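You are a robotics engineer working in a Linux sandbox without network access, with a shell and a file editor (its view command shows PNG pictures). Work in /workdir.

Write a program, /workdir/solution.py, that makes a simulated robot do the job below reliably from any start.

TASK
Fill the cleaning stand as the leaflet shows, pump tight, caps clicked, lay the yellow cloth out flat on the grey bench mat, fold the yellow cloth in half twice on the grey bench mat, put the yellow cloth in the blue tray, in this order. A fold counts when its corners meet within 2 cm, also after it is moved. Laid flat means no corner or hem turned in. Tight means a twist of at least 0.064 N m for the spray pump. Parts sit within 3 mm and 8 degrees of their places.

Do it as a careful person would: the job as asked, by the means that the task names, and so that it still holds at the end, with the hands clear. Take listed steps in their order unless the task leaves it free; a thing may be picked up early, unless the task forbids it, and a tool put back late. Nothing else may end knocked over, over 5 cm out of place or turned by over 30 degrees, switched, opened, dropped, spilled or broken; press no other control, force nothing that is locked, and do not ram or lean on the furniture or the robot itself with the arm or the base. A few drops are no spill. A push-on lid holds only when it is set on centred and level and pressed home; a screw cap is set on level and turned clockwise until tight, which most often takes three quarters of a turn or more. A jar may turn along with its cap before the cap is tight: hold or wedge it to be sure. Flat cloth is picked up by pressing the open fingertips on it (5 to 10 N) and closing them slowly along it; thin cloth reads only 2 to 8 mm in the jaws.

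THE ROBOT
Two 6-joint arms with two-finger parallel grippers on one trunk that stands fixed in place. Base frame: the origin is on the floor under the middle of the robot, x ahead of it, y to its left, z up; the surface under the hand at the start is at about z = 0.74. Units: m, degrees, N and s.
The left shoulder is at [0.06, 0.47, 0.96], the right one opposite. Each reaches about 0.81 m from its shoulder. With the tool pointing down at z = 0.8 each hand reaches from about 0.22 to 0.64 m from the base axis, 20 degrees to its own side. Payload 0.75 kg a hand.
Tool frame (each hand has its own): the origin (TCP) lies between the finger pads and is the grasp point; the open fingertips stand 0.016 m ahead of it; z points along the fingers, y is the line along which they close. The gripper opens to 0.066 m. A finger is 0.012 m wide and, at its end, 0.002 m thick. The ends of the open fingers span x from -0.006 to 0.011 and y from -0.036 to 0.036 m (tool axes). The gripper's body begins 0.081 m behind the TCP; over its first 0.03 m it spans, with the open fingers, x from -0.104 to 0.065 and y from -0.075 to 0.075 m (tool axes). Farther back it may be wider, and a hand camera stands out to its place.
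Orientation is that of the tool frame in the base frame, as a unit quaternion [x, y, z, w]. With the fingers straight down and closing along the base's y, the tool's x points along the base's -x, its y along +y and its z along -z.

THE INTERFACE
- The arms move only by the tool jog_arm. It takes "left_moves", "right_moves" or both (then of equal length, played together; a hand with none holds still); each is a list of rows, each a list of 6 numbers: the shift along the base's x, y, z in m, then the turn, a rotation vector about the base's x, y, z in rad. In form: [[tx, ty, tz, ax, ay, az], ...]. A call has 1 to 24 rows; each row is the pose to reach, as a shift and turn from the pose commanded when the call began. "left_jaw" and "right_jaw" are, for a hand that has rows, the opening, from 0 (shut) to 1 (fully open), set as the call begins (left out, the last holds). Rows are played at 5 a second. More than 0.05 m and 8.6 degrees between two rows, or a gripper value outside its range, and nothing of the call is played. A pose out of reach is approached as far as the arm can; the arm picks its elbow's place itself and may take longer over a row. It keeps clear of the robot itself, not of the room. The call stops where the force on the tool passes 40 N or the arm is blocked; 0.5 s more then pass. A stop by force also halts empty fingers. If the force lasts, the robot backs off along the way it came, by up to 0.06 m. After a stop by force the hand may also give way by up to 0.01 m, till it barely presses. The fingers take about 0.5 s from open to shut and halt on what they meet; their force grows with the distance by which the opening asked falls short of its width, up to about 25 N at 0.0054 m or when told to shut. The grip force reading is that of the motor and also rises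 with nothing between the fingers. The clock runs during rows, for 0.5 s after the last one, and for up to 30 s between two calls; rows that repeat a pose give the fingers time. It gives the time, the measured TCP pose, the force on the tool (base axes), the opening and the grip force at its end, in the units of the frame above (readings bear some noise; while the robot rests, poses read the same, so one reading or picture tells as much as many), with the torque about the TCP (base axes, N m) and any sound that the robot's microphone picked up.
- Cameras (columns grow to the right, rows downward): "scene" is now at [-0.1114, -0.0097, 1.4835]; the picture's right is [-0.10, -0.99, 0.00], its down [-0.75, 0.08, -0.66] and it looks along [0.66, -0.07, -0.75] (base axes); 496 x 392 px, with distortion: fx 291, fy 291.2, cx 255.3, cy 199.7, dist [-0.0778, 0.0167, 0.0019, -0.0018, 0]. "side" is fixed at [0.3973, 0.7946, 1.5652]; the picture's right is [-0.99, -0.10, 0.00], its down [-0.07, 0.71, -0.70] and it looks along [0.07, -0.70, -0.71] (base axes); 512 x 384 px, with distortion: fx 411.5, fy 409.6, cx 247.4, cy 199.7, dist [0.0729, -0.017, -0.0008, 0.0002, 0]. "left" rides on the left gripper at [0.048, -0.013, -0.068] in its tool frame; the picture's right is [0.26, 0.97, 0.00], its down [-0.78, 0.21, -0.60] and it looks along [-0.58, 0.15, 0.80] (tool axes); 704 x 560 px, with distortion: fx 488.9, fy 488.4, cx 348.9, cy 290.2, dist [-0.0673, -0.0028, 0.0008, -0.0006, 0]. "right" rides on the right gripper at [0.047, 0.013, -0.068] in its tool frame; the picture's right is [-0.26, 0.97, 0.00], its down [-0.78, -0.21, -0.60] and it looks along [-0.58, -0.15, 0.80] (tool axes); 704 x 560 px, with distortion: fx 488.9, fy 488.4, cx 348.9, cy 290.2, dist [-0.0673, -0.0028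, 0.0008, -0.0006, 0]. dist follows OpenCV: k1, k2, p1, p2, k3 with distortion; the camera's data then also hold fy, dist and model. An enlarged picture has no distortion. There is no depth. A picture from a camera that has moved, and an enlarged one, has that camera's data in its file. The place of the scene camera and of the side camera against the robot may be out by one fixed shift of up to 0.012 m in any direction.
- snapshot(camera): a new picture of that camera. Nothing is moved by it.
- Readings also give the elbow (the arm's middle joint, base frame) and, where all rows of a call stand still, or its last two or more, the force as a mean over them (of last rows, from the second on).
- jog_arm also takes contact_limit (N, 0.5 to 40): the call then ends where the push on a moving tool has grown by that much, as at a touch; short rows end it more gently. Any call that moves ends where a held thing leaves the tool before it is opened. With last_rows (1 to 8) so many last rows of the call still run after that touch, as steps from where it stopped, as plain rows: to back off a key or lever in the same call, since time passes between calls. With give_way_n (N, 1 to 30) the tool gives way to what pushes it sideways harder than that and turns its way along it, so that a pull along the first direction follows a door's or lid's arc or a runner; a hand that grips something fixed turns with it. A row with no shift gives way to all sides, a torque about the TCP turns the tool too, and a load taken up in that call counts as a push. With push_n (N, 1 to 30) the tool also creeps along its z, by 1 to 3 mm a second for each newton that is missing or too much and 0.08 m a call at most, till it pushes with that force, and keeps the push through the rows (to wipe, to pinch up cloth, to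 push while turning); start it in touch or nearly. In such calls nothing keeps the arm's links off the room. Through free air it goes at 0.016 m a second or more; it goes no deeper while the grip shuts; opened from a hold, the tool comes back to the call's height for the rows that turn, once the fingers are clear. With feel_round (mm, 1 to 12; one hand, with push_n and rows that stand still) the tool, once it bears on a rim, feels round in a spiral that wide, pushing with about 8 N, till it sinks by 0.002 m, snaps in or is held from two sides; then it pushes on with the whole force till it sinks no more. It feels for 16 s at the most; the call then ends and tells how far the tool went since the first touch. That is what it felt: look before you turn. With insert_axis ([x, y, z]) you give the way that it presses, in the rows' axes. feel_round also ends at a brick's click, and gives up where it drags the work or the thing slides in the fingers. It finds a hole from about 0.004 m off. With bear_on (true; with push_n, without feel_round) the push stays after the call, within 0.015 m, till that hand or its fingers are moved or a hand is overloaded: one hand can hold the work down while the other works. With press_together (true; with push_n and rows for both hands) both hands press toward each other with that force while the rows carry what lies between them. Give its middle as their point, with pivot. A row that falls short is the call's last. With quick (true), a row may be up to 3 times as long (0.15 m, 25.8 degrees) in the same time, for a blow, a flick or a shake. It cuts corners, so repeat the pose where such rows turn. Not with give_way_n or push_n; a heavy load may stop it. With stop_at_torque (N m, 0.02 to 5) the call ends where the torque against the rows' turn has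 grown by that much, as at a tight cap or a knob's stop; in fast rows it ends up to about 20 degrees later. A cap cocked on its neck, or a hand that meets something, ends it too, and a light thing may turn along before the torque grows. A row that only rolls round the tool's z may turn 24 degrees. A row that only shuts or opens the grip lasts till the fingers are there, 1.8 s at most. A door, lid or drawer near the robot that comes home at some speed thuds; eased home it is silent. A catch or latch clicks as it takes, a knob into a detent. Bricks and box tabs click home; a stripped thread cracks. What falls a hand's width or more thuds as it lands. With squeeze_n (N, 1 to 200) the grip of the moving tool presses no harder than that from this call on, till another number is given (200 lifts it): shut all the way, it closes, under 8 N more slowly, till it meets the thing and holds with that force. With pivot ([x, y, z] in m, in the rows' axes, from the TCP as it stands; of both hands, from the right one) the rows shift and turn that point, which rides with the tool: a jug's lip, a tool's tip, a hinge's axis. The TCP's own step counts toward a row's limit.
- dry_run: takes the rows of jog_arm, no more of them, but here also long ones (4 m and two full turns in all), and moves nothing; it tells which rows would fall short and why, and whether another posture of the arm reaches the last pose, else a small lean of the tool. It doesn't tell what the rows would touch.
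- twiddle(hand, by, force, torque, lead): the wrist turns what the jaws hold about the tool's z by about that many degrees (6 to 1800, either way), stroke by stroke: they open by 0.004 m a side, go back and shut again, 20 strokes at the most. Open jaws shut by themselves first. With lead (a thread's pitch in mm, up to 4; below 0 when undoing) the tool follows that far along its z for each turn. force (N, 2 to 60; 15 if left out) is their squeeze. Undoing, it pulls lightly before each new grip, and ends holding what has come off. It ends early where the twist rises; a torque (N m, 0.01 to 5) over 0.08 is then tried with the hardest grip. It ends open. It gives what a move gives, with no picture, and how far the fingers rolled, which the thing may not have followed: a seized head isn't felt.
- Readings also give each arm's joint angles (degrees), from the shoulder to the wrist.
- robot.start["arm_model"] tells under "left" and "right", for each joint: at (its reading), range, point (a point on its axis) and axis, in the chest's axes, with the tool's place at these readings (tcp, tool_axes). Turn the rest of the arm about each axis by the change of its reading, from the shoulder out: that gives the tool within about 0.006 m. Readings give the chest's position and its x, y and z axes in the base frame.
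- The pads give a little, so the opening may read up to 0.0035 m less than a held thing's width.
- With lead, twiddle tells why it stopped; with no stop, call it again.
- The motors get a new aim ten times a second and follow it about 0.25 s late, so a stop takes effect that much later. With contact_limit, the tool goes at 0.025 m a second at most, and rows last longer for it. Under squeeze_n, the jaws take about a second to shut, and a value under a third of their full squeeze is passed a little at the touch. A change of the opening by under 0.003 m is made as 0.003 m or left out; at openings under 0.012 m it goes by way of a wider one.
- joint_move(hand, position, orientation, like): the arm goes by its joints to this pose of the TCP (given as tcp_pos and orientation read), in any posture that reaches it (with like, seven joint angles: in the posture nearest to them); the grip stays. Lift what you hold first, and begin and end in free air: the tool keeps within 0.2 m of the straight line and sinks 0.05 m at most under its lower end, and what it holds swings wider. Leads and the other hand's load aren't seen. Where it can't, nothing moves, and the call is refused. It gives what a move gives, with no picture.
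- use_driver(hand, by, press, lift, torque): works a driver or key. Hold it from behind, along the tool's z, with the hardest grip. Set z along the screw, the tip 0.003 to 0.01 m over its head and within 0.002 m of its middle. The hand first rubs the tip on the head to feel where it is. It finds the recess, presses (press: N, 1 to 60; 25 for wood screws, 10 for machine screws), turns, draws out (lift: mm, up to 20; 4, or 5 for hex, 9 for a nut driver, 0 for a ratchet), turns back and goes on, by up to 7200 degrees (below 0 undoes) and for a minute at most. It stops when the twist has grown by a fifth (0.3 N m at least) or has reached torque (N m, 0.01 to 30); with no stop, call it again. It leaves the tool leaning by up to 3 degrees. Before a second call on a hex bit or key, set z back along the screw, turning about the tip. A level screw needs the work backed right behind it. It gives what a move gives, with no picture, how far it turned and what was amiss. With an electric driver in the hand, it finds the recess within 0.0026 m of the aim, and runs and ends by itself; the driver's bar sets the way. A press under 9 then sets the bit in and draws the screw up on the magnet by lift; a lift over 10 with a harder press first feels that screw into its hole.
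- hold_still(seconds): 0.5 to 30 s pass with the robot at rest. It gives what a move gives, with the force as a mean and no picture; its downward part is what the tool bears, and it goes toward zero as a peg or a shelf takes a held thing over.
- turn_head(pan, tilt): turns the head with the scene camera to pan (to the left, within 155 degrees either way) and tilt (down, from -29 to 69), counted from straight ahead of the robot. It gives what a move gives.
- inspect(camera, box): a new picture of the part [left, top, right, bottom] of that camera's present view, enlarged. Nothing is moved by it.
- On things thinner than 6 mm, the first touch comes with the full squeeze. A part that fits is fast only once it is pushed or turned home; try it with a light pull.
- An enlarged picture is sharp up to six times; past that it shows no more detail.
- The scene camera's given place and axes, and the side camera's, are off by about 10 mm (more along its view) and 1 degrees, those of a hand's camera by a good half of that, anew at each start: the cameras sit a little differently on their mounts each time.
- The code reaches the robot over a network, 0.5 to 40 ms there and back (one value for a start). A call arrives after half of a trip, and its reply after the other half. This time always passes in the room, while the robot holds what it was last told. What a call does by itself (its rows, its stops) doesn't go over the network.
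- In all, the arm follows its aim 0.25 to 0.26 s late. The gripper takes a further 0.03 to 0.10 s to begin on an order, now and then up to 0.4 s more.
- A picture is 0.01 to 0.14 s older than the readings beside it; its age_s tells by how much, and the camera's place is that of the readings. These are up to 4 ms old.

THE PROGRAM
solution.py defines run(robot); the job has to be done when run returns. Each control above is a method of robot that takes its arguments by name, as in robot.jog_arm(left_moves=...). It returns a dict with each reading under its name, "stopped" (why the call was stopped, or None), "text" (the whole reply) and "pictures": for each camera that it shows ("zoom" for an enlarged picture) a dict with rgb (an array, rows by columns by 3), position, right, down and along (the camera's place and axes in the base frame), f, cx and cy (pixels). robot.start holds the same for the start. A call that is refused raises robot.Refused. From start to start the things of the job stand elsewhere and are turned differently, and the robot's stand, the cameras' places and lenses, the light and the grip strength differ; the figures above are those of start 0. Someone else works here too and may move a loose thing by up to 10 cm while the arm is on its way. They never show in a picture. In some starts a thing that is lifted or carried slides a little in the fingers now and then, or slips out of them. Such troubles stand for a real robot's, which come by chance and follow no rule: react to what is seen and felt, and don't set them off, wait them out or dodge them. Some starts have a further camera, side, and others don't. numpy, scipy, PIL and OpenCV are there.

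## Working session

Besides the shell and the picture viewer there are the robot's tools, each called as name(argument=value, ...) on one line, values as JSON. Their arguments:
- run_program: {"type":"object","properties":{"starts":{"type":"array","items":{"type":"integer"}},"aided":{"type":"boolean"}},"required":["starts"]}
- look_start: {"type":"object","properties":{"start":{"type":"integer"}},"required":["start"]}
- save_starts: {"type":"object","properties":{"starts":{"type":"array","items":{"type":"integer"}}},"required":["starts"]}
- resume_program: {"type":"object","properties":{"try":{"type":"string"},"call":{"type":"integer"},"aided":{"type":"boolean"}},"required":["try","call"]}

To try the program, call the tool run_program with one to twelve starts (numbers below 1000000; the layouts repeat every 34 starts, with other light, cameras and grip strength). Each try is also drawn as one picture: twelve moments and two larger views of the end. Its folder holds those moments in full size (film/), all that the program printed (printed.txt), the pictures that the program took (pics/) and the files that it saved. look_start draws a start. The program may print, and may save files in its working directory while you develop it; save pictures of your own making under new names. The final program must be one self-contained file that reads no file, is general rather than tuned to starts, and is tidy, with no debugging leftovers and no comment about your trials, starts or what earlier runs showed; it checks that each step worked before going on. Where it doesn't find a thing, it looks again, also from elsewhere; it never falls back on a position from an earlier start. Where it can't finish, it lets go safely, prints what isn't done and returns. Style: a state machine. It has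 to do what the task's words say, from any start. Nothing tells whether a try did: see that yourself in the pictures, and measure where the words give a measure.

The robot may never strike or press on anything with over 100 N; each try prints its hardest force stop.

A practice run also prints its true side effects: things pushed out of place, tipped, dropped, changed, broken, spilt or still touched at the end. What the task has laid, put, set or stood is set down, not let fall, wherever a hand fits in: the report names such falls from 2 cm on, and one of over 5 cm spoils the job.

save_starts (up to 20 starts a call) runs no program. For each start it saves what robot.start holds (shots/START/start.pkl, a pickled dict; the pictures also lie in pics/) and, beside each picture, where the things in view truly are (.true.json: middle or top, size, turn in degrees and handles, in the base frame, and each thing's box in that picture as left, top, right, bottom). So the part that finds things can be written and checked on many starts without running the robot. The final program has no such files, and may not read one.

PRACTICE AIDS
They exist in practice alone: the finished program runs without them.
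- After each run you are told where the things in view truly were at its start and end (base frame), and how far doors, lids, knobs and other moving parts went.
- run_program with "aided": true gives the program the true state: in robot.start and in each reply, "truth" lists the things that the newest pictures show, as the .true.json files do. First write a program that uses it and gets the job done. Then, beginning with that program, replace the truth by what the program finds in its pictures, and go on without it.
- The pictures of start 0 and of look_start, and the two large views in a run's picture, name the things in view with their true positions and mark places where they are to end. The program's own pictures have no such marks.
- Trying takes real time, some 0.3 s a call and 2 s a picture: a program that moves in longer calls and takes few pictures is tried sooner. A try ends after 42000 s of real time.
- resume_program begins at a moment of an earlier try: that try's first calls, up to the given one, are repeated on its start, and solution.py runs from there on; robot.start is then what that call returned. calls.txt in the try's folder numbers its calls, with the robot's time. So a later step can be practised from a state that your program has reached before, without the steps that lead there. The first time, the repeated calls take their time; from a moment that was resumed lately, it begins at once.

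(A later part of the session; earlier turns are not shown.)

```bash
cd /workdir; python3 - <<'E'
p='/workdir/parts/p70_plan.py'; s=open(p).read()
s=s.replace("def best_roll(self, hand, name, pose, held, gap, rise, worst=np.inf):","def best_roll(self, hand, name, pose, held, gap, rise, worst=np.inf, base=None):")
s=s.replace("tool.R[2, 2] < -0.5","tool.R[2, 2] < -0.3")
s=s.replace("room = self.bench.arm_room(hand, tool, width, [name])","room = self.bench.arm_room(hand, tool, width, ignore)")
s=s.replace("self.bench.arm_room(hand, near, width, [name])","self.bench.arm_room(hand, near, width, ignore)")
s=s.replace("        best, width = (worst, None), min(PARTS[name].width + gap, JAW_SPAN)\n","        best, width, ignore = (worst, None), min(PARTS[name].width + gap, JAW_SPAN), [name, base]\n")
s=s.replace("for lean in (-55, -50, -45, -40, 40, 45, 50, 55)]","for size in range(38, 71, 8) for lean in (-size, size)]").replace("abs(abs(lean) - 48) + 12 * (lean > 0)","abs(size - 46) + 12 * (lean > 0)")
s=s.replace("GAP_TO_LEAVE, rise + 0.025, limit)","GAP_TO_LEAVE, rise + 0.025, limit,\n                                            MOUNTS[name][0] if rise and MOUNTS[name][0] in PARTS else None)")
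open(p,'w').write(s)
p='/workdir/dev/e4.py'; s=open(p).read()
s=s.replace("held,0.012,0)","held,0.012,0,base='spray bottle')")
open(p,'w').write(s)
E
cd dev; (timeout 500 python3 t_plan.py $(seq 0 2 33) > ../out/pa.txt &  timeout 500 python3 t_plan.py $(seq 1 2 33) > ../out/pb.txt; wait); sort -n ../out/pa.txt ../out/pb.txt
```

```text
 0 -0.33 | L0/0:0 | L32/62:54 | L0/0:1 | L0/0:4 | L0/0:19 | L5/5:13 | L10/10:37  2s
 1 -0.28 | L0/0:0 | L26/26:99 L40/54:28 | L0/0:3 | L0/0:2 | L0/0:10 | L0/0:2 | L0/0:3  11s
 2 -0.43 | L0/0:8 | L4/4:44 L48/46:30 | L10/10:12 | L0/0:4 | L20/20:45 | L5/5:15 | L15/15:46  3s
 3 -0.38 | L0/0:4 | FAIL | L0/0:3 | L0/0:2 | L0/0:10 | L0/0:2 | L5/5:17  11s
 4 -0.38 | L0/0:7 | L40/54:28 | L0/0:2 | L0/0:2 | L5/5:17 | L5/5:14 | L5/5:17  2s
 5 -0.33 | L0/0:3 | L40/54:32 | L0/0:1 | L0/0:2 | L0/0:11 | L0/0:2 | L5/5:24  1s
 6 -0.33 | L0/0:0 | L4/4:40 L40/54:26 | L0/0:3 | L0/0:2 | L0/0:9 | L0/0:2 | L0/0:2  2s
 7 -0.43 | L0/0:0 | L24/70:63 | L15/15:24 | L0/0:4 | R15/15:51 L5/5:35 | L5/5:15 | L15/15:46  2s
 8 -0.43 | L0/0:6 | FAIL | L0/0:4 | L0/0:1 | L40/40:65 | L0/0:2 | L0/0:9  13s
 9 -0.38 | L0/0:0 | L40/54:38 | L0/0:2 | L0/0:2 | L0/0:10 | L5/5:8 | L5/5:17  1s
10 -0.48 | L40/40:53 | L32/62:53 | R5/5:21 L10/10:12 | L5/5:27 | L15/15:58 | L20/20:40 | R35/35:46  3s
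11 -0.48 | L35/35:48 | R4/4:42 L40/54:29 | L5/5:34 | L5/5:27 | L15/15:59 | L20/20:41 | L0/0:41 R30/30:41  4s
12 -0.28 | L0/0:6 | FAIL | L0/0:2 | L0/0:2 | L0/0:10 | L0/0:2 | L0/0:2  14s
13 -0.38 | L0/0:0 | L24/70:70 | L0/0:5 | L0/0:2 | L0/0:10 | L10/10:26 | L5/5:17  2s
14 -0.38 | L0/0:0 | R4/4:40 L32/62:29 | L0/0:4 | L0/0:2 | L0/0:9 | L0/0:2 | L5/5:17  3s
15 -0.38 | L0/0:0 | L24/70:58 | L0/0:1 | L0/0:2 | L0/0:10 | L0/0:2 | L5/5:17  1s
16 -0.38 | L0/0:3 | L48/46:47 | L0/0:6 | L5/5:20 | L20/20:49 | L15/15:34 | L0/0:89 L35/35:88  4s
17 -0.38 | L0/0:0 | L24/70:62 | L0/0:7 | L0/0:2 | L0/0:10 | L0/0:2 | L5/5:17  1s
18 -0.43 | L10/10:10 | L4/4:35 L40/54:27 | L0/0:1 | L0/0:1 | L0/0:9 | L0/0:1 | L0/0:9  2s
19 -0.38 | L0/0:5 | L4/4:37 L40/54:28 | L0/0:1 | L0/0:2 | L0/0:9 | L10/10:16 | L5/5:17  3s
20 -0.38 | L0/0:0 | L4/4:43 L48/46:29 | L5/5:6 | L0/0:2 | L0/0:9 | L5/5:8 | L5/5:17  3s
21 -0.28 | L0/0:0 | L4/4:38 L40/54:27 | L0/0:1 | L0/0:2 | L0/0:10 | L10/10:17 | L0/0:2  2s
22 -0.48 | L10/10:10 | FAIL | L5/5:6 | L5/5:27 | L15/15:53 | L20/20:41 | L0/0:39 R35/35:39  11s
23 -0.28 | L0/0:0 | L40/54:32 | L0/0:1 | L0/0:2 | L0/0:10 | L5/5:16 | L0/0:3  2s
24 -0.33 | L0/0:0 | L32/62:38 | L0/0:1 | L0/0:4 | L0/0:18 | L5/5:13 | L10/10:36  1s
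25 -0.53 | L35/35:36 | R6/6:52 L40/54:31 | L10/10:14 | R40/40:48 | R35/35:41 | L30/30:76 | L0/0:26 R25/25:26  3s
26 -0.38 | L0/0:0 | L48/46:42 | L25/25:35 | L0/0:2 | L0/0:11 | L0/0:6 | L5/5:17  2s
27 -0.33 | L0/0:0 | L24/70:73 | L0/0:4 | L0/0:2 | L0/0:10 | L0/0:4 | L0/0:2  1s
28 -0.38 | L0/0:0 | R4/4:35 L40/54:27 | L20/20:36 | L0/0:2 | L0/0:10 | L0/0:2 | L5/5:17  2s
29 -0.48 | L0/0:2 | L4/4:44 L40/54:29 | L0/0:7 | L5/5:26 | R30/30:83 L15/15:53 | L15/15:36 | L0/0:44 R30/30:42  6s
30 -0.38 | L0/0:3 | L40/54:29 | L0/0:6 | L5/5:20 | L15/15:50 | L15/15:35 | L35/35:86  2s
31 -0.38 | L10/10:14 | L24/70:75 | L0/0:6 | L0/0:2 | L0/0:9 | L0/0:2 | L5/5:17  1s
32 -0.38 | L0/0:3 | L24/70:49 | L0/0:6 | L5/5:19 | L20/20:49 | L15/15:34 | L0/0:86 L35/35:86  4s
33 -0.28 | L0/0:0 | FAIL | L0/0:1 | L0/0:2 | L0/0:10 | L0/0:2 | L0/0:2  12s
```

```bash
cd /workdir/dev; cat > t_p3.py <<'E'
from t_plan import *
ims=[]
for s in (3,8,12,22,33,16,10,25):
    b,tr=layout(s); k=1000; im=np.full((450,600,3),200,np.uint8)
    X,Y=np.meshgrid(np.arange(450)[::-1]/k+0.22,np.arange(600)[::-1]/k+tr[1]+0.22,indexing='ij')
    im[cell_values(b.heap,np.dstack([X,Y]))>0]=(0,200,220)
    for n,t in b.things.items():
        for z in (0.005,0.012,0.02,0.045):
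            m=t.distance(np.dstack([X,Y,0*X+TABLE+z]))<0.001
            im[m]={'spray pump':(0,0,255),'blue cap':(255,0,0),'green cap':(0,150,0),'dust blower':(0,120,255),'swab tube':(255,255,255),'spray bottle':(255,150,150)}.get(n,(70,70,70))
    ims.append(im)
cv2.imwrite('../out/m.png',mont(ims,4,480,(3,8,12,22,33,16,10,25)))
E
python3 t_p3.py
```

```text
(no output)
```

View /workdir/out/m.png

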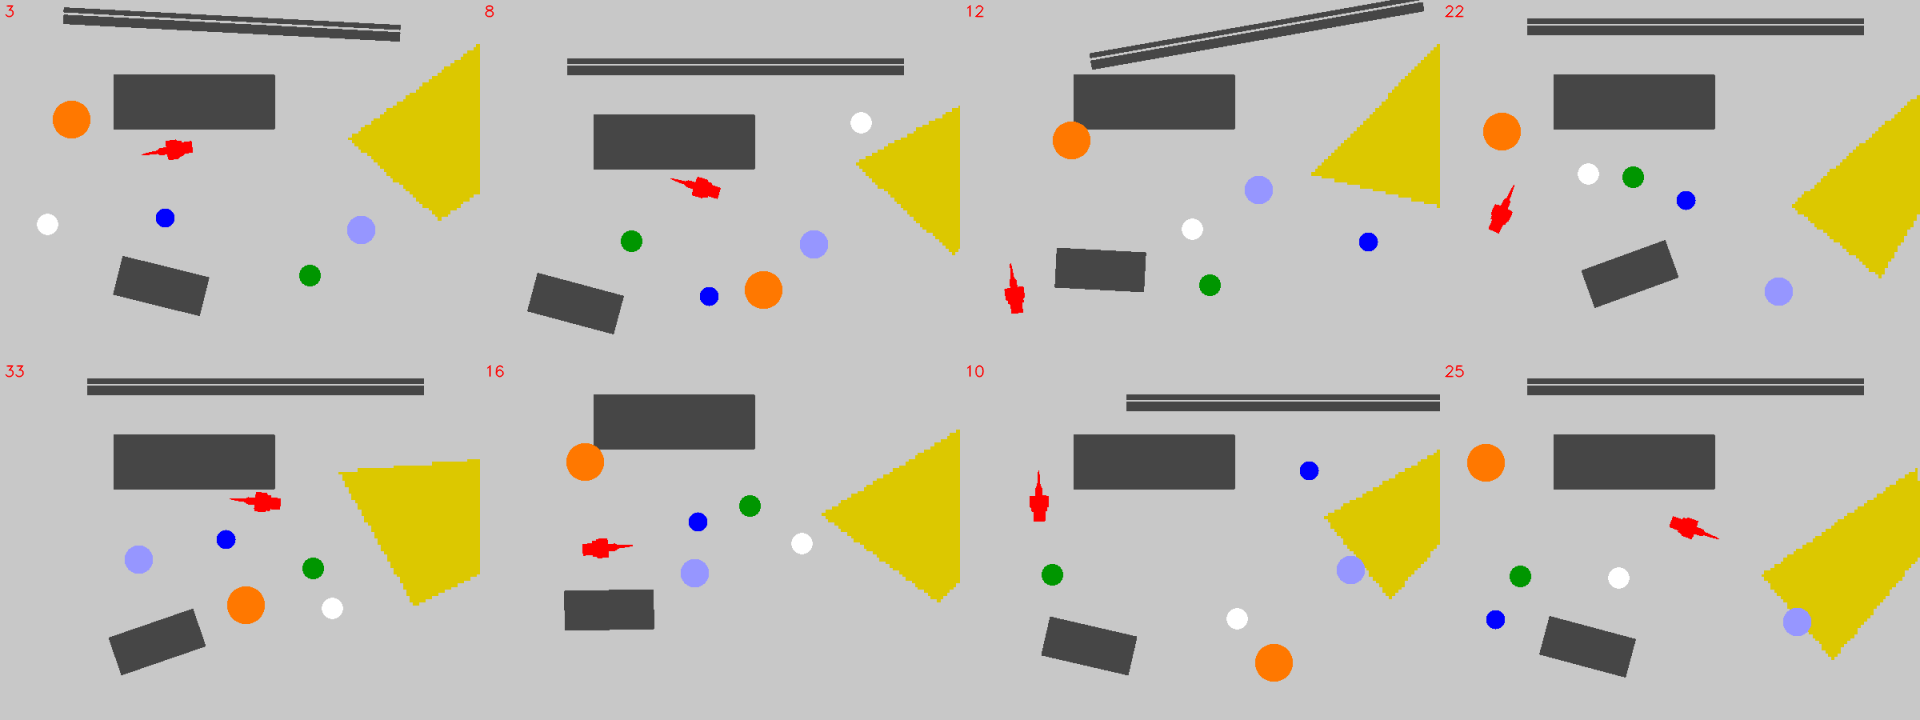

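```bash
cd /workdir; python3 - <<'E'
p='/workdir/parts/p55_things.py'; s=open(p).read()
a=s.index('class Part:'); b=s.index('HOLE_FLOOR = 4')
s=s[:a]+'''class Part:
    """A loose part: its shape, its bands of colour as (radius, height, colour), and its rests, the likeliest first.

    Each grip is (height on the part, distance ahead of the TCP) in mm; only the first serves for mounting it.
    """

    def __init__(self, shape, bands, rests, grips, squeeze):
        self.shape, self.bands, self.squeeze = shape, bands, squeeze
        self.rests = [rest(shape, bands) for rest in rests]
        self.grips = np.array(grips) * MM
        self.skin = shape.skin()


class Grip:
    """A hold on a part, with the fingers leaning off its axis; held is the part's pose in the tool's axes."""

    def __init__(self, name, lean, height, ahead):
        self.name, self.part, self.height = name, PARTS[name], height
        self.width = 2 * self.part.shape.radius_at(height)
        self.pad = np.array([0.003, 0, ahead])
        R = rot_y(np.pi + lean)
        self.held = Pose(self.pad - R[:, 2] * height, R)

    def opening(self, gap):
        return min(self.width + gap, JAW_SPAN)


'''+s[b:]
import re
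s=re.sub(r'grip=([\d.]+), ahead=(\d+)',r'grips=[(\1, \2)]',s)
s=s.replace("grips=[(64.5, 10)]","grips=[(64.5, 10), (84, 12.5)]")
s=s.replace('''HOLES = {''','''# Where each part goes, in the leaflet's order: on what, how high on it, and the height of the rim that it passes.
MOUNTS = {"spray bottle": ("stand", 4, 26.5), "spray pump": ("spray bottle", 14, 81.6),
          "blue cap": ("spray pump", 70.5, 88.5), "dust brush": ("stand", 4, 26.5), "swab tube": ("stand", 4, 26.5),
          "green cap": ("swab tube", 64, 75), "dust blower": ("stand", 4, 26.5)}
HOLES = {''')
open(p,'w').write(s)

p='/workdir/parts/p70_plan.py'; s=open(p).read()
a=s.index('class Transfer:'); b=s.index('    def free_spots')
s=s[:a]+'''class Stance:
    """A tool pose round a part, with the gap that the open fingers leave, and what it costs."""

    def __init__(self, cost, tool=None, gap=0.0):
        self.cost, self.tool, self.gap = cost, tool, gap


class Transfer:
    """A way to take a part from one pose to another."""

    def __init__(self, cost, hand, grip, pick, place):
        self.cost, self.hand, self.grip, self.pick, self.place = cost + pick.cost + place.cost, hand, grip, pick, place


def grips_between(name, start, end, mounting):
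    """The grips, with their costs, that may serve to take a part from one pose to the other."""
    part, upright = PARTS[name], [abs(pose.R[2, 2]) > 0.7 for pose in (start, end)]
    if all(upright):
        leans = [(abs(lean) * (1 if lean >= 0 else 1.5), lean) for lean in range(-40, 41, 5)]
    elif any(upright):
        leans = [(abs(size - 46) + 12 * (lean > 0), lean) for size in range(38, 71, 8) for lean in (-size, size)]
    else:
        leans = [(abs(size - 90), lean) for size in (66, 90, 110) for lean in (-size, size)]
    grips = []
    for k, (height, ahead) in enumerate(part.grips[:1 if mounting else None]):
        if not all(upright):
            ahead = max(ahead, 0.018 - part.shape.radius_at(height))
        grips += [(cost + 15 * k, Grip(name, lean * DEG, height, ahead)) for cost, lean in leans]
    return sorted(grips, key=lambda pair: pair[0])


class Planner:
    """Finds grips and routes that the arms can reach and that keep clear of the things."""

    def __init__(self, bench):
        self.bench = bench

    def stance(self, hand, grip, pose, gaps, rise, worst=np.inf, base=None):
        """The best stance round the axis of a part at that pose, which has to go up or down by rise there."""
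        if abs(pose.R[2, 2]) > 0.7:
            rolls = [(0, roll) for roll in np.arange(0, 360, 12) * DEG]
        else:
            upward = bearing(pose.R.T @ UP * np.sign(-grip.held.R[2, 0]))
            rolls = [(abs(off) * 0.7, upward + off * DEG) for off in (-30, -15, 0, 15, 30)]
        tools = [(cost, pose * Pose(np.zeros(3), rot_z(roll)) * grip.held.inverse()) for cost, roll in rolls]
        tools = [(cost + posture_cost(hand, tool), tool) for cost, tool in tools if tool.R[2, 2] < -0.3 and all(
            within_reach(hand, near) for near in (tool, tool.shifted(UP * rise), tool * HOVER))]
        best, ignore = Stance(worst), [grip.name, base]
        for (cost, tool), gap in itertools.product(sorted(tools, key=lambda pair: pair[0]), gaps):
            cost += (gaps[0] - gap) / MM
            if cost < best.cost:
                room = GOOD_ROOM
                for near in (tool, tool.toward(tool * HOVER, 0.4), tool * HOVER, tool.shifted(UP * rise)):
                    room = room if room < LEAST_ROOM else min(room, self.bench.arm_room(hand, near, grip.opening(gap), ignore))
                cost += 30 * (1 - room / GOOD_ROOM) + 40 * (room < 0.003)
                if room >= LEAST_ROOM and cost < best.cost:
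                    best = Stance(cost, tool, gap)
        return best

    def transfer(self, name, start, end, rise, worst=np.inf):
        """The best single transfer of a part between two poses, or None; it has a rise where it is mounted."""
        best, base = None, MOUNTS[name][0] if rise and MOUNTS[name][0] in PARTS else None
        for (cost, grip), hand in itertools.product(grips_between(name, start, end, rise > 0), HANDS):
            limit = (best.cost if best else worst) - cost
            if limit > 0:
                place = self.stance(hand, grip, end, LEAVING_GAPS, rise + 0.025, limit, base)
                pick = place.tool and self.stance(hand, grip, start, PICKING_GAPS, 0.03, limit - place.cost)
                if pick and pick.tool:
                    best = Transfer(cost, hand, grip, pick, place)
        return best

'''+s[b:]
s=s.replace("GAP_TO_PICK, GAP_TO_LEAVE = 0.02, 0.009\nLEAST_ROOM, GOOD_ROOM = 0.003, 0.012","PICKING_GAPS, LEAVING_GAPS = (0.02, 0.008), (0.009,)\nLEAST_ROOM, GOOD_ROOM = 0.0005, 0.012")
s=s.replace("load is (name, held).","load is the grip on a part.")
s=s.replace("cargo = load[1].world(PARTS[load[0]].skin)","cargo = load.held.world(load.part.skin)").replace("[load[0]] if load","[load.name] if load")
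open(p,'w').write(s)

p='/workdir/parts/p65_bench.py'; s=open(p).read()
s=s.replace("- cell_values(self.heap, points), 0.0031)","- cell_values(self.heap, points), 0.004)")
s=s.replace("self.room(rest, ignore).min() - 0.005, rest[:, 2].min() - TABLE - 0.008)","self.room(rest, ignore).min() - 0.006, rest[:, 2].min() - TABLE - 0.01)")
open(p,'w').write(s)

p='/workdir/parts/p75_stand.py'; s=open(p).read()
a=s.index('# Where each part goes'); b=s.index('def seat_of'); s=s[:a]+s[b:]
s=s.replace('''    def hover_over(self, name, tool, gap):
        """Go near a part with open fingers, and look whether and exactly where it is there."""
        thing = self.bench.things[name]
        before = thing.pose
        self.travel(tool * HOVER, min(PARTS[name].width + gap, JAW_SPAN))''','''    def hover_over(self, grip, stance):
        """Go near a part with open fingers, and look whether and exactly where it is there."""
        name, tool = grip.name, stance.tool
        thing = self.bench.things[name]
        before = thing.pose
        self.travel(tool * HOVER, grip.opening(stance.gap))''')
s=s.replace("found.point(PARTS[name].grip) - before.world(UP * PARTS[name].grip)","found.point(grip.height) - before.world(UP * grip.height)")
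s=s.replace("def close_on(self, name, tool, point):","def close_on(self, grip, tool):")
s=s.replace("cell, part = self.cell, PARTS[name]\n","cell, opening = self.cell, self.arm.width\n")
s=s.replace("cell.settle(self.hand, tool, point, 1.2 * MM)","cell.settle(self.hand, tool, grip.pad, 1.2 * MM)")
s=s.replace("squeeze_n=part.squeeze","squeeze_n=grip.part.squeeze").replace("part.width * 1e3","grip.width * 1e3")
s=s.replace('''        if not part.width - 0.009 < self.arm.width < part.width + 0.004:
            self.let_go(part.width + GAP_TO_PICK)
            raise Trouble(f"the fingers did not close on the {name}")''','''        if not 0.65 * grip.width < self.arm.width < grip.width + 0.004:
            self.let_go(opening)
            raise Trouble(f"the fingers did not close on the {grip.name}")''')
a=s.index('    def pick(self'); b=s.index('    def let_go')
s=s[:a]+'''    def pick(self, transfer):
        grip = transfer.grip
        self.use(transfer.hand)
        self.close_on(grip, self.hover_over(grip, transfer.pick))
        part = self.bench.things.pop(grip.name)
        axis = self.arm.pose.R.T @ part.pose.R[:, 2] * [1, 0, 1]
        middle = self.arm.pose.local(part.point(grip.height)) * [1, 0, 1]
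        grip.held = Pose(middle - unit(axis) * grip.height, turn_between(grip.held.R[:, 2], axis) @ grip.held.R)
        self.load = grip
        self.cell.move(self.hand, self.arm.pose.shifted(UP * 0.03), 0.012)
        self.check_hold()

    def check_hold(self):
        grip = self.load
        if self.arm.width < grip.width * 0.4:
            self.load = None
            raise Trouble(f"the {grip.name} has slipped out of the fingers")

'''+s[b:]
s=s.replace("held, tool = self.load[1], self.arm.pose","held, tool = self.load.held, self.arm.pose")
s=s.replace("(name, held), tool = self.load, self.arm.pose\n        thing, pivot = Thing(PARTS[name].shape, tool * held), tool.R @ held.R[:, 2] * PARTS[name].grip","grip, held, tool = self.load, self.load.held, self.arm.pose\n        thing, pivot = Thing(grip.part.shape, tool * held), tool.R @ held.R[:, 2] * grip.height")
s=s.replace("self.load = name, tool.inverse() * thing.pose","grip.held = tool.inverse() * thing.pose")
s=s.replace("self.arm.pose * self.load[1])","self.arm.pose * self.load.held)")
s=s.replace("edges, (held.inverse() * tool.inverse() * thing.pose).p * 1e3, (tool","edges, (tool")
open(p,'w').write(s)

p='/workdir/dev/t_plan.py'; s=open(p).read()
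s=s.replace("t.pick.R","t.pick.tool.R").replace("t.place.R","t.place.tool.R").replace("t.pick*HOVER,PARTS[name].width+0.02","t.pick.tool*HOVER,t.grip.opening(t.pick.gap)").replace("t.pick.shifted","t.pick.tool.shifted").replace("t.place.shifted","t.place.tool.shifted").replace("PARTS[name].width,(name,t.held)","t.grip.width,t.grip").replace("t.place*HOVER","t.place.tool*HOVER").replace("t.place*t.held","t.place.tool*t.grip.held")
open(p,'w').write(s)
p='/workdir/dev/e4.py'; s=open(p).read()
s=s.replace("(tr.pick,tr.place)","(tr.pick.tool,tr.place.tool)").replace("inverse(tr.hand,tr.pick)","inverse(tr.hand,tr.pick.tool)").replace("inverse(tr.hand,tr.place)","inverse(tr.hand,tr.place.tool)").replace("F.pick(name,tr); h=F.hand","mid=tr.place.tool*tr.grip.held; F.pick(tr); h=F.hand")
s=s.replace("tr.place.shifted","tr.place.tool.shifted").replace("tr.place*tr.held","mid").replace("F.let_go(PARTS[name].width+GAP_TO_PICK)","F.let_go(tr.grip.opening(0.012))").replace("F.let_go(PARTS[name].width+GAP_TO_LEAVE)","F.let_go(tr.grip.opening(0.009))").replace("F.load[1]","F.load.held")
s=s.replace("held=PARTS[name].held(lean*DEG).shifted([-0.002,0,0.001]); cost,tool=F.planner.best_roll('left',name,Pose(th.point(0.0645)-UP*0.0645,np.eye(3)),held,0.012,0,base='spray bottle')\n        if tool: break","g=Grip(name,lean*DEG,0.0645,0.011); g.held.p[0]-=0.002; g.pad[0]-=0.002; st=F.planner.stance('left',g,Pose(th.point(0.0645)-UP*0.0645,np.eye(3)),(0.014,),0,base='spray bottle'); tool=st.tool\n        if tool: break")
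s=s.replace("tool=F.hover_over(name,tool,0.014); F.close_on(name,tool,PARTS[name].pad)","tool=F.hover_over(g,st); F.close_on(g,tool)")
open(p,'w').write(s)
E
cd dev; (timeout 500 python3 t_plan.py 3 8 12 1 2 10 16 > ../out/pa.txt &  timeout 500 python3 t_plan.py 22 33 13 25 27 29 > ../out/pb.txt; wait); sort -n ../out/pa.txt ../out/pb.txt
```

```text
 1 -0.28 | L0/0:0 | L4/4:68 L40/54:28 | L0/0:3 | L0/0:2 | L0/0:10 | L0/0:2 | L0/0:4  4s
 2 -0.43 | L0/0:10 | L42/54:85 | L10/10:12 | L0/0:4 | L20/20:45 | L5/5:15 | L15/15:49  2s
 3 -0.38 | L0/0:4 | L16/4:77 L40/54:27 | L0/0:3 | L0/0:2 | L0/0:10 | L0/0:2 | L5/5:17  16s
 8 -0.43 | L0/0:6 | L16/4:77 L40/54:28 | L0/0:4 | L0/0:1 | L40/40:65 | L0/0:2 | L0/0:10  16s
10 -0.48 | L40/40:53 | L32/62:55 | R5/5:21 L10/10:12 | L5/5:27 | L15/15:58 | L20/20:40 | R35/35:46  3s
12 -0.28 | L0/0:6 | L16/4:66 L40/54:27 | L0/0:2 | L0/0:2 | L0/0:10 | L0/0:2 | L0/0:4  3s
13 -0.38 | L0/0:0 | L24/70:77 | L0/0:5 | L0/0:2 | L0/0:10 | L10/10:26 | L5/5:17  2s
16 -0.38 | L0/0:3 | L42/54:72 | L0/0:6 | L5/5:20 | L20/20:49 | L15/15:34 | L0/0:89 L35/35:88  5s
22 -0.48 | L10/10:10 | L42/54:82 | L5/5:6 | L5/5:27 | L15/15:53 | L20/20:41 | L0/0:39 R35/35:39  2s
25 -0.53 | L35/35:36 | R16/16:63 L40/54:31 | L10/10:14 | R40/40:48 | R35/35:41 | L30/30:76 | L0/0:26 R25/25:26  4s
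27 -0.33 | L0/0:0 | L42/54:79 | L0/0:7 | L0/0:2 | L0/0:10 | L0/0:4 | L0/0:4  1s
29 -0.48 | L0/0:2 | L42/54:72 | L5/5:7 | L5/5:26 | R30/30:83 L15/15:53 | L15/15:36 | L0/0:44 R30/30:42  6s
33 -0.28 | L0/0:0 | L32/28:119 L40/54:27 | L0/0:1 | L0/0:2 | L0/0:10 | L0/0:2 | L0/0:4  18s
```

```bash
cd /workdir; ls -la . parts dev; wc -l parts/*
```

```text
.:
total 132
drwxr-xr-x 10 agent agent  4096 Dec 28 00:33 .
drwxr-xr-x 22 root  root   4096 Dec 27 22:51 ..
drwx------  3 agent agent  4096 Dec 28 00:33 .config
drwxr-xr-x  3 agent agent  4096 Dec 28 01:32 dev
drwxr-xr-x  2 agent agent  4096 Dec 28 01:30 out
drwxr-xr-x  2 agent agent  4096 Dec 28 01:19 parts
drwxr-xr-x  2 agent agent  4096 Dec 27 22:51 pics
drwxr-xr-x 21 agent agent  4096 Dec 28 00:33 runs
drwxr-xr-x 38 agent agent  4096 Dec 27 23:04 shots
-rw-r--r--  1 agent agent 87990 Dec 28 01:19 solution.py
drwxr-xr-x  3 agent agent  4096 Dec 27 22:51 start0

dev:
total 160
drwxr-xr-x  3 agent agent 4096 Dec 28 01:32 .
drwxr-xr-x 10 agent agent 4096 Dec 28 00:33 ..
drwxr-xr-x  2 agent agent 4096 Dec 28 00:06 __pycache__
-rw-r--r--  1 agent agent  345 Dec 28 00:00 build.py
-rw-r--r--  1 agent agent 2227 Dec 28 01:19 dv.py
-rw-r--r--  1 agent agent 2331 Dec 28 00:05 e1.py
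-rw-r--r--  1 agent agent 2995 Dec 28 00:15 e2.py
-rw-r--r--  1 agent agent 1667 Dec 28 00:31 e3.py
-rw-r--r--  1 agent agent 3302 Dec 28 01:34 e4.py
-rw-r--r--  1 agent agent 3571 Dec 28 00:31 e_cloth.py
-rw-r--r--  1 agent agent 1465 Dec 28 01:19 e_common.py
-rw-r--r--  1 agent agent 1689 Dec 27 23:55 fit1.py
-rw-r--r--  1 agent agent 2513 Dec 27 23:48 fit2.py
-rw-r--r--  1 agent agent 1831 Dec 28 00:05 harness.py
-rw-r--r--  1 agent agent 1364 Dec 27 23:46 kin.py
-rw-r--r--  1 agent agent 3228 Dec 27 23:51 lib0.py
-rw-r--r--  1 agent agent  558 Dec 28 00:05 mk.py
-rw-r--r--  1 agent agent  750 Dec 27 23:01 mont.py
-rw-r--r--  1 agent agent 4133 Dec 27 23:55 sfm.py
-rw-r--r--  1 agent agent  928 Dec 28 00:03 t_cal.py
-rw-r--r--  1 agent agent  768 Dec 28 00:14 t_cl0.py
-rw-r--r--  1 agent agent  614 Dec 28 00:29 t_cl1.py
-rw-r--r--  1 agent agent 2055 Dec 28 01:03 t_col.py
-rw-r--r--  1 agent agent 1964 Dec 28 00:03 t_design.py
-rw-r--r--  1 agent agent 2379 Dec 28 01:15 t_det.py
-rw-r--r--  1 agent agent  809 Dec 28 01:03 t_exp.py
-rw-r--r--  1 agent agent 1442 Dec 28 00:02 t_fing.py
-rw-r--r--  1 agent agent 1175 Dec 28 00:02 t_fing2.py
-rw-r--r--  1 agent agent  972 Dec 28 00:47 t_grip.py
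-rw-r--r--  1 agent agent  808 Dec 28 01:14 t_lf.py
-rw-r--r--  1 agent agent  882 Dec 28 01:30 t_p2.py
-rw-r--r--  1 agent agent  692 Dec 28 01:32 t_p3.py
-rw-r--r--  1 agent agent 2728 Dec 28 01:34 t_plan.py
-rw-r--r--  1 agent agent  944 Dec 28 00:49 t_prof.py
-rw-r--r--  1 agent agent 2832 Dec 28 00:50 t_prof2.py
-rw-r--r--  1 agent agent 3502 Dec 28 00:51 t_prof3.py
-rw-r--r--  1 agent agent 1940 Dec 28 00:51 t_prof4.py
-rw-r--r--  1 agent agent 1144 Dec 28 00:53 t_tau.py
-rw-r--r--  1 agent agent  800 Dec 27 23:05 tab.py

parts:
total 112
drwxr-xr-x  2 agent agent  4096 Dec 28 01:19 .
drwxr-xr-x 10 agent agent  4096 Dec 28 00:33 ..
-rw-r--r--  1 agent agent  6481 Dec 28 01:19 p00_base.py
-rw-r--r--  1 agent agent  2740 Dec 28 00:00 p10_kin.py
-rw-r--r--  1 agent agent  3546 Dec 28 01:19 p20_body.py
-rw-r--r--  1 agent agent  8769 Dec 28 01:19 p30_calib.py
-rw-r--r--  1 agent agent  3378 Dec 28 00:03 p31_fingers.py
-rw-r--r--  1 agent agent  9953 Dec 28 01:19 p40_arm.py
-rw-r--r--  1 agent agent 12032 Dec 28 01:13 p50_shapes.py
-rw-r--r--  1 agent agent  6137 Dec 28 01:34 p55_things.py
-rw-r--r--  1 agent agent  9558 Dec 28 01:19 p60_see.py
-rw-r--r--  1 agent agent  6592 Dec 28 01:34 p65_bench.py
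-rw-r--r--  1 agent agent  7708 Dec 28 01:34 p70_plan.py
-rw-r--r--  1 agent agent  8627 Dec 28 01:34 p75_stand.py
  204 parts/p00_base.py
   60 parts/p10_kin.py
   80 parts/p20_body.py
  166 parts/p30_calib.py
   62 parts/p31_fingers.py
  207 parts/p40_arm.py
  238 parts/p50_shapes.py
  129 parts/p55_things.py
  183 parts/p60_see.py
  124 parts/p65_bench.py
  143 parts/p70_plan.py
  171 parts/p75_stand.py
 1767 total
```

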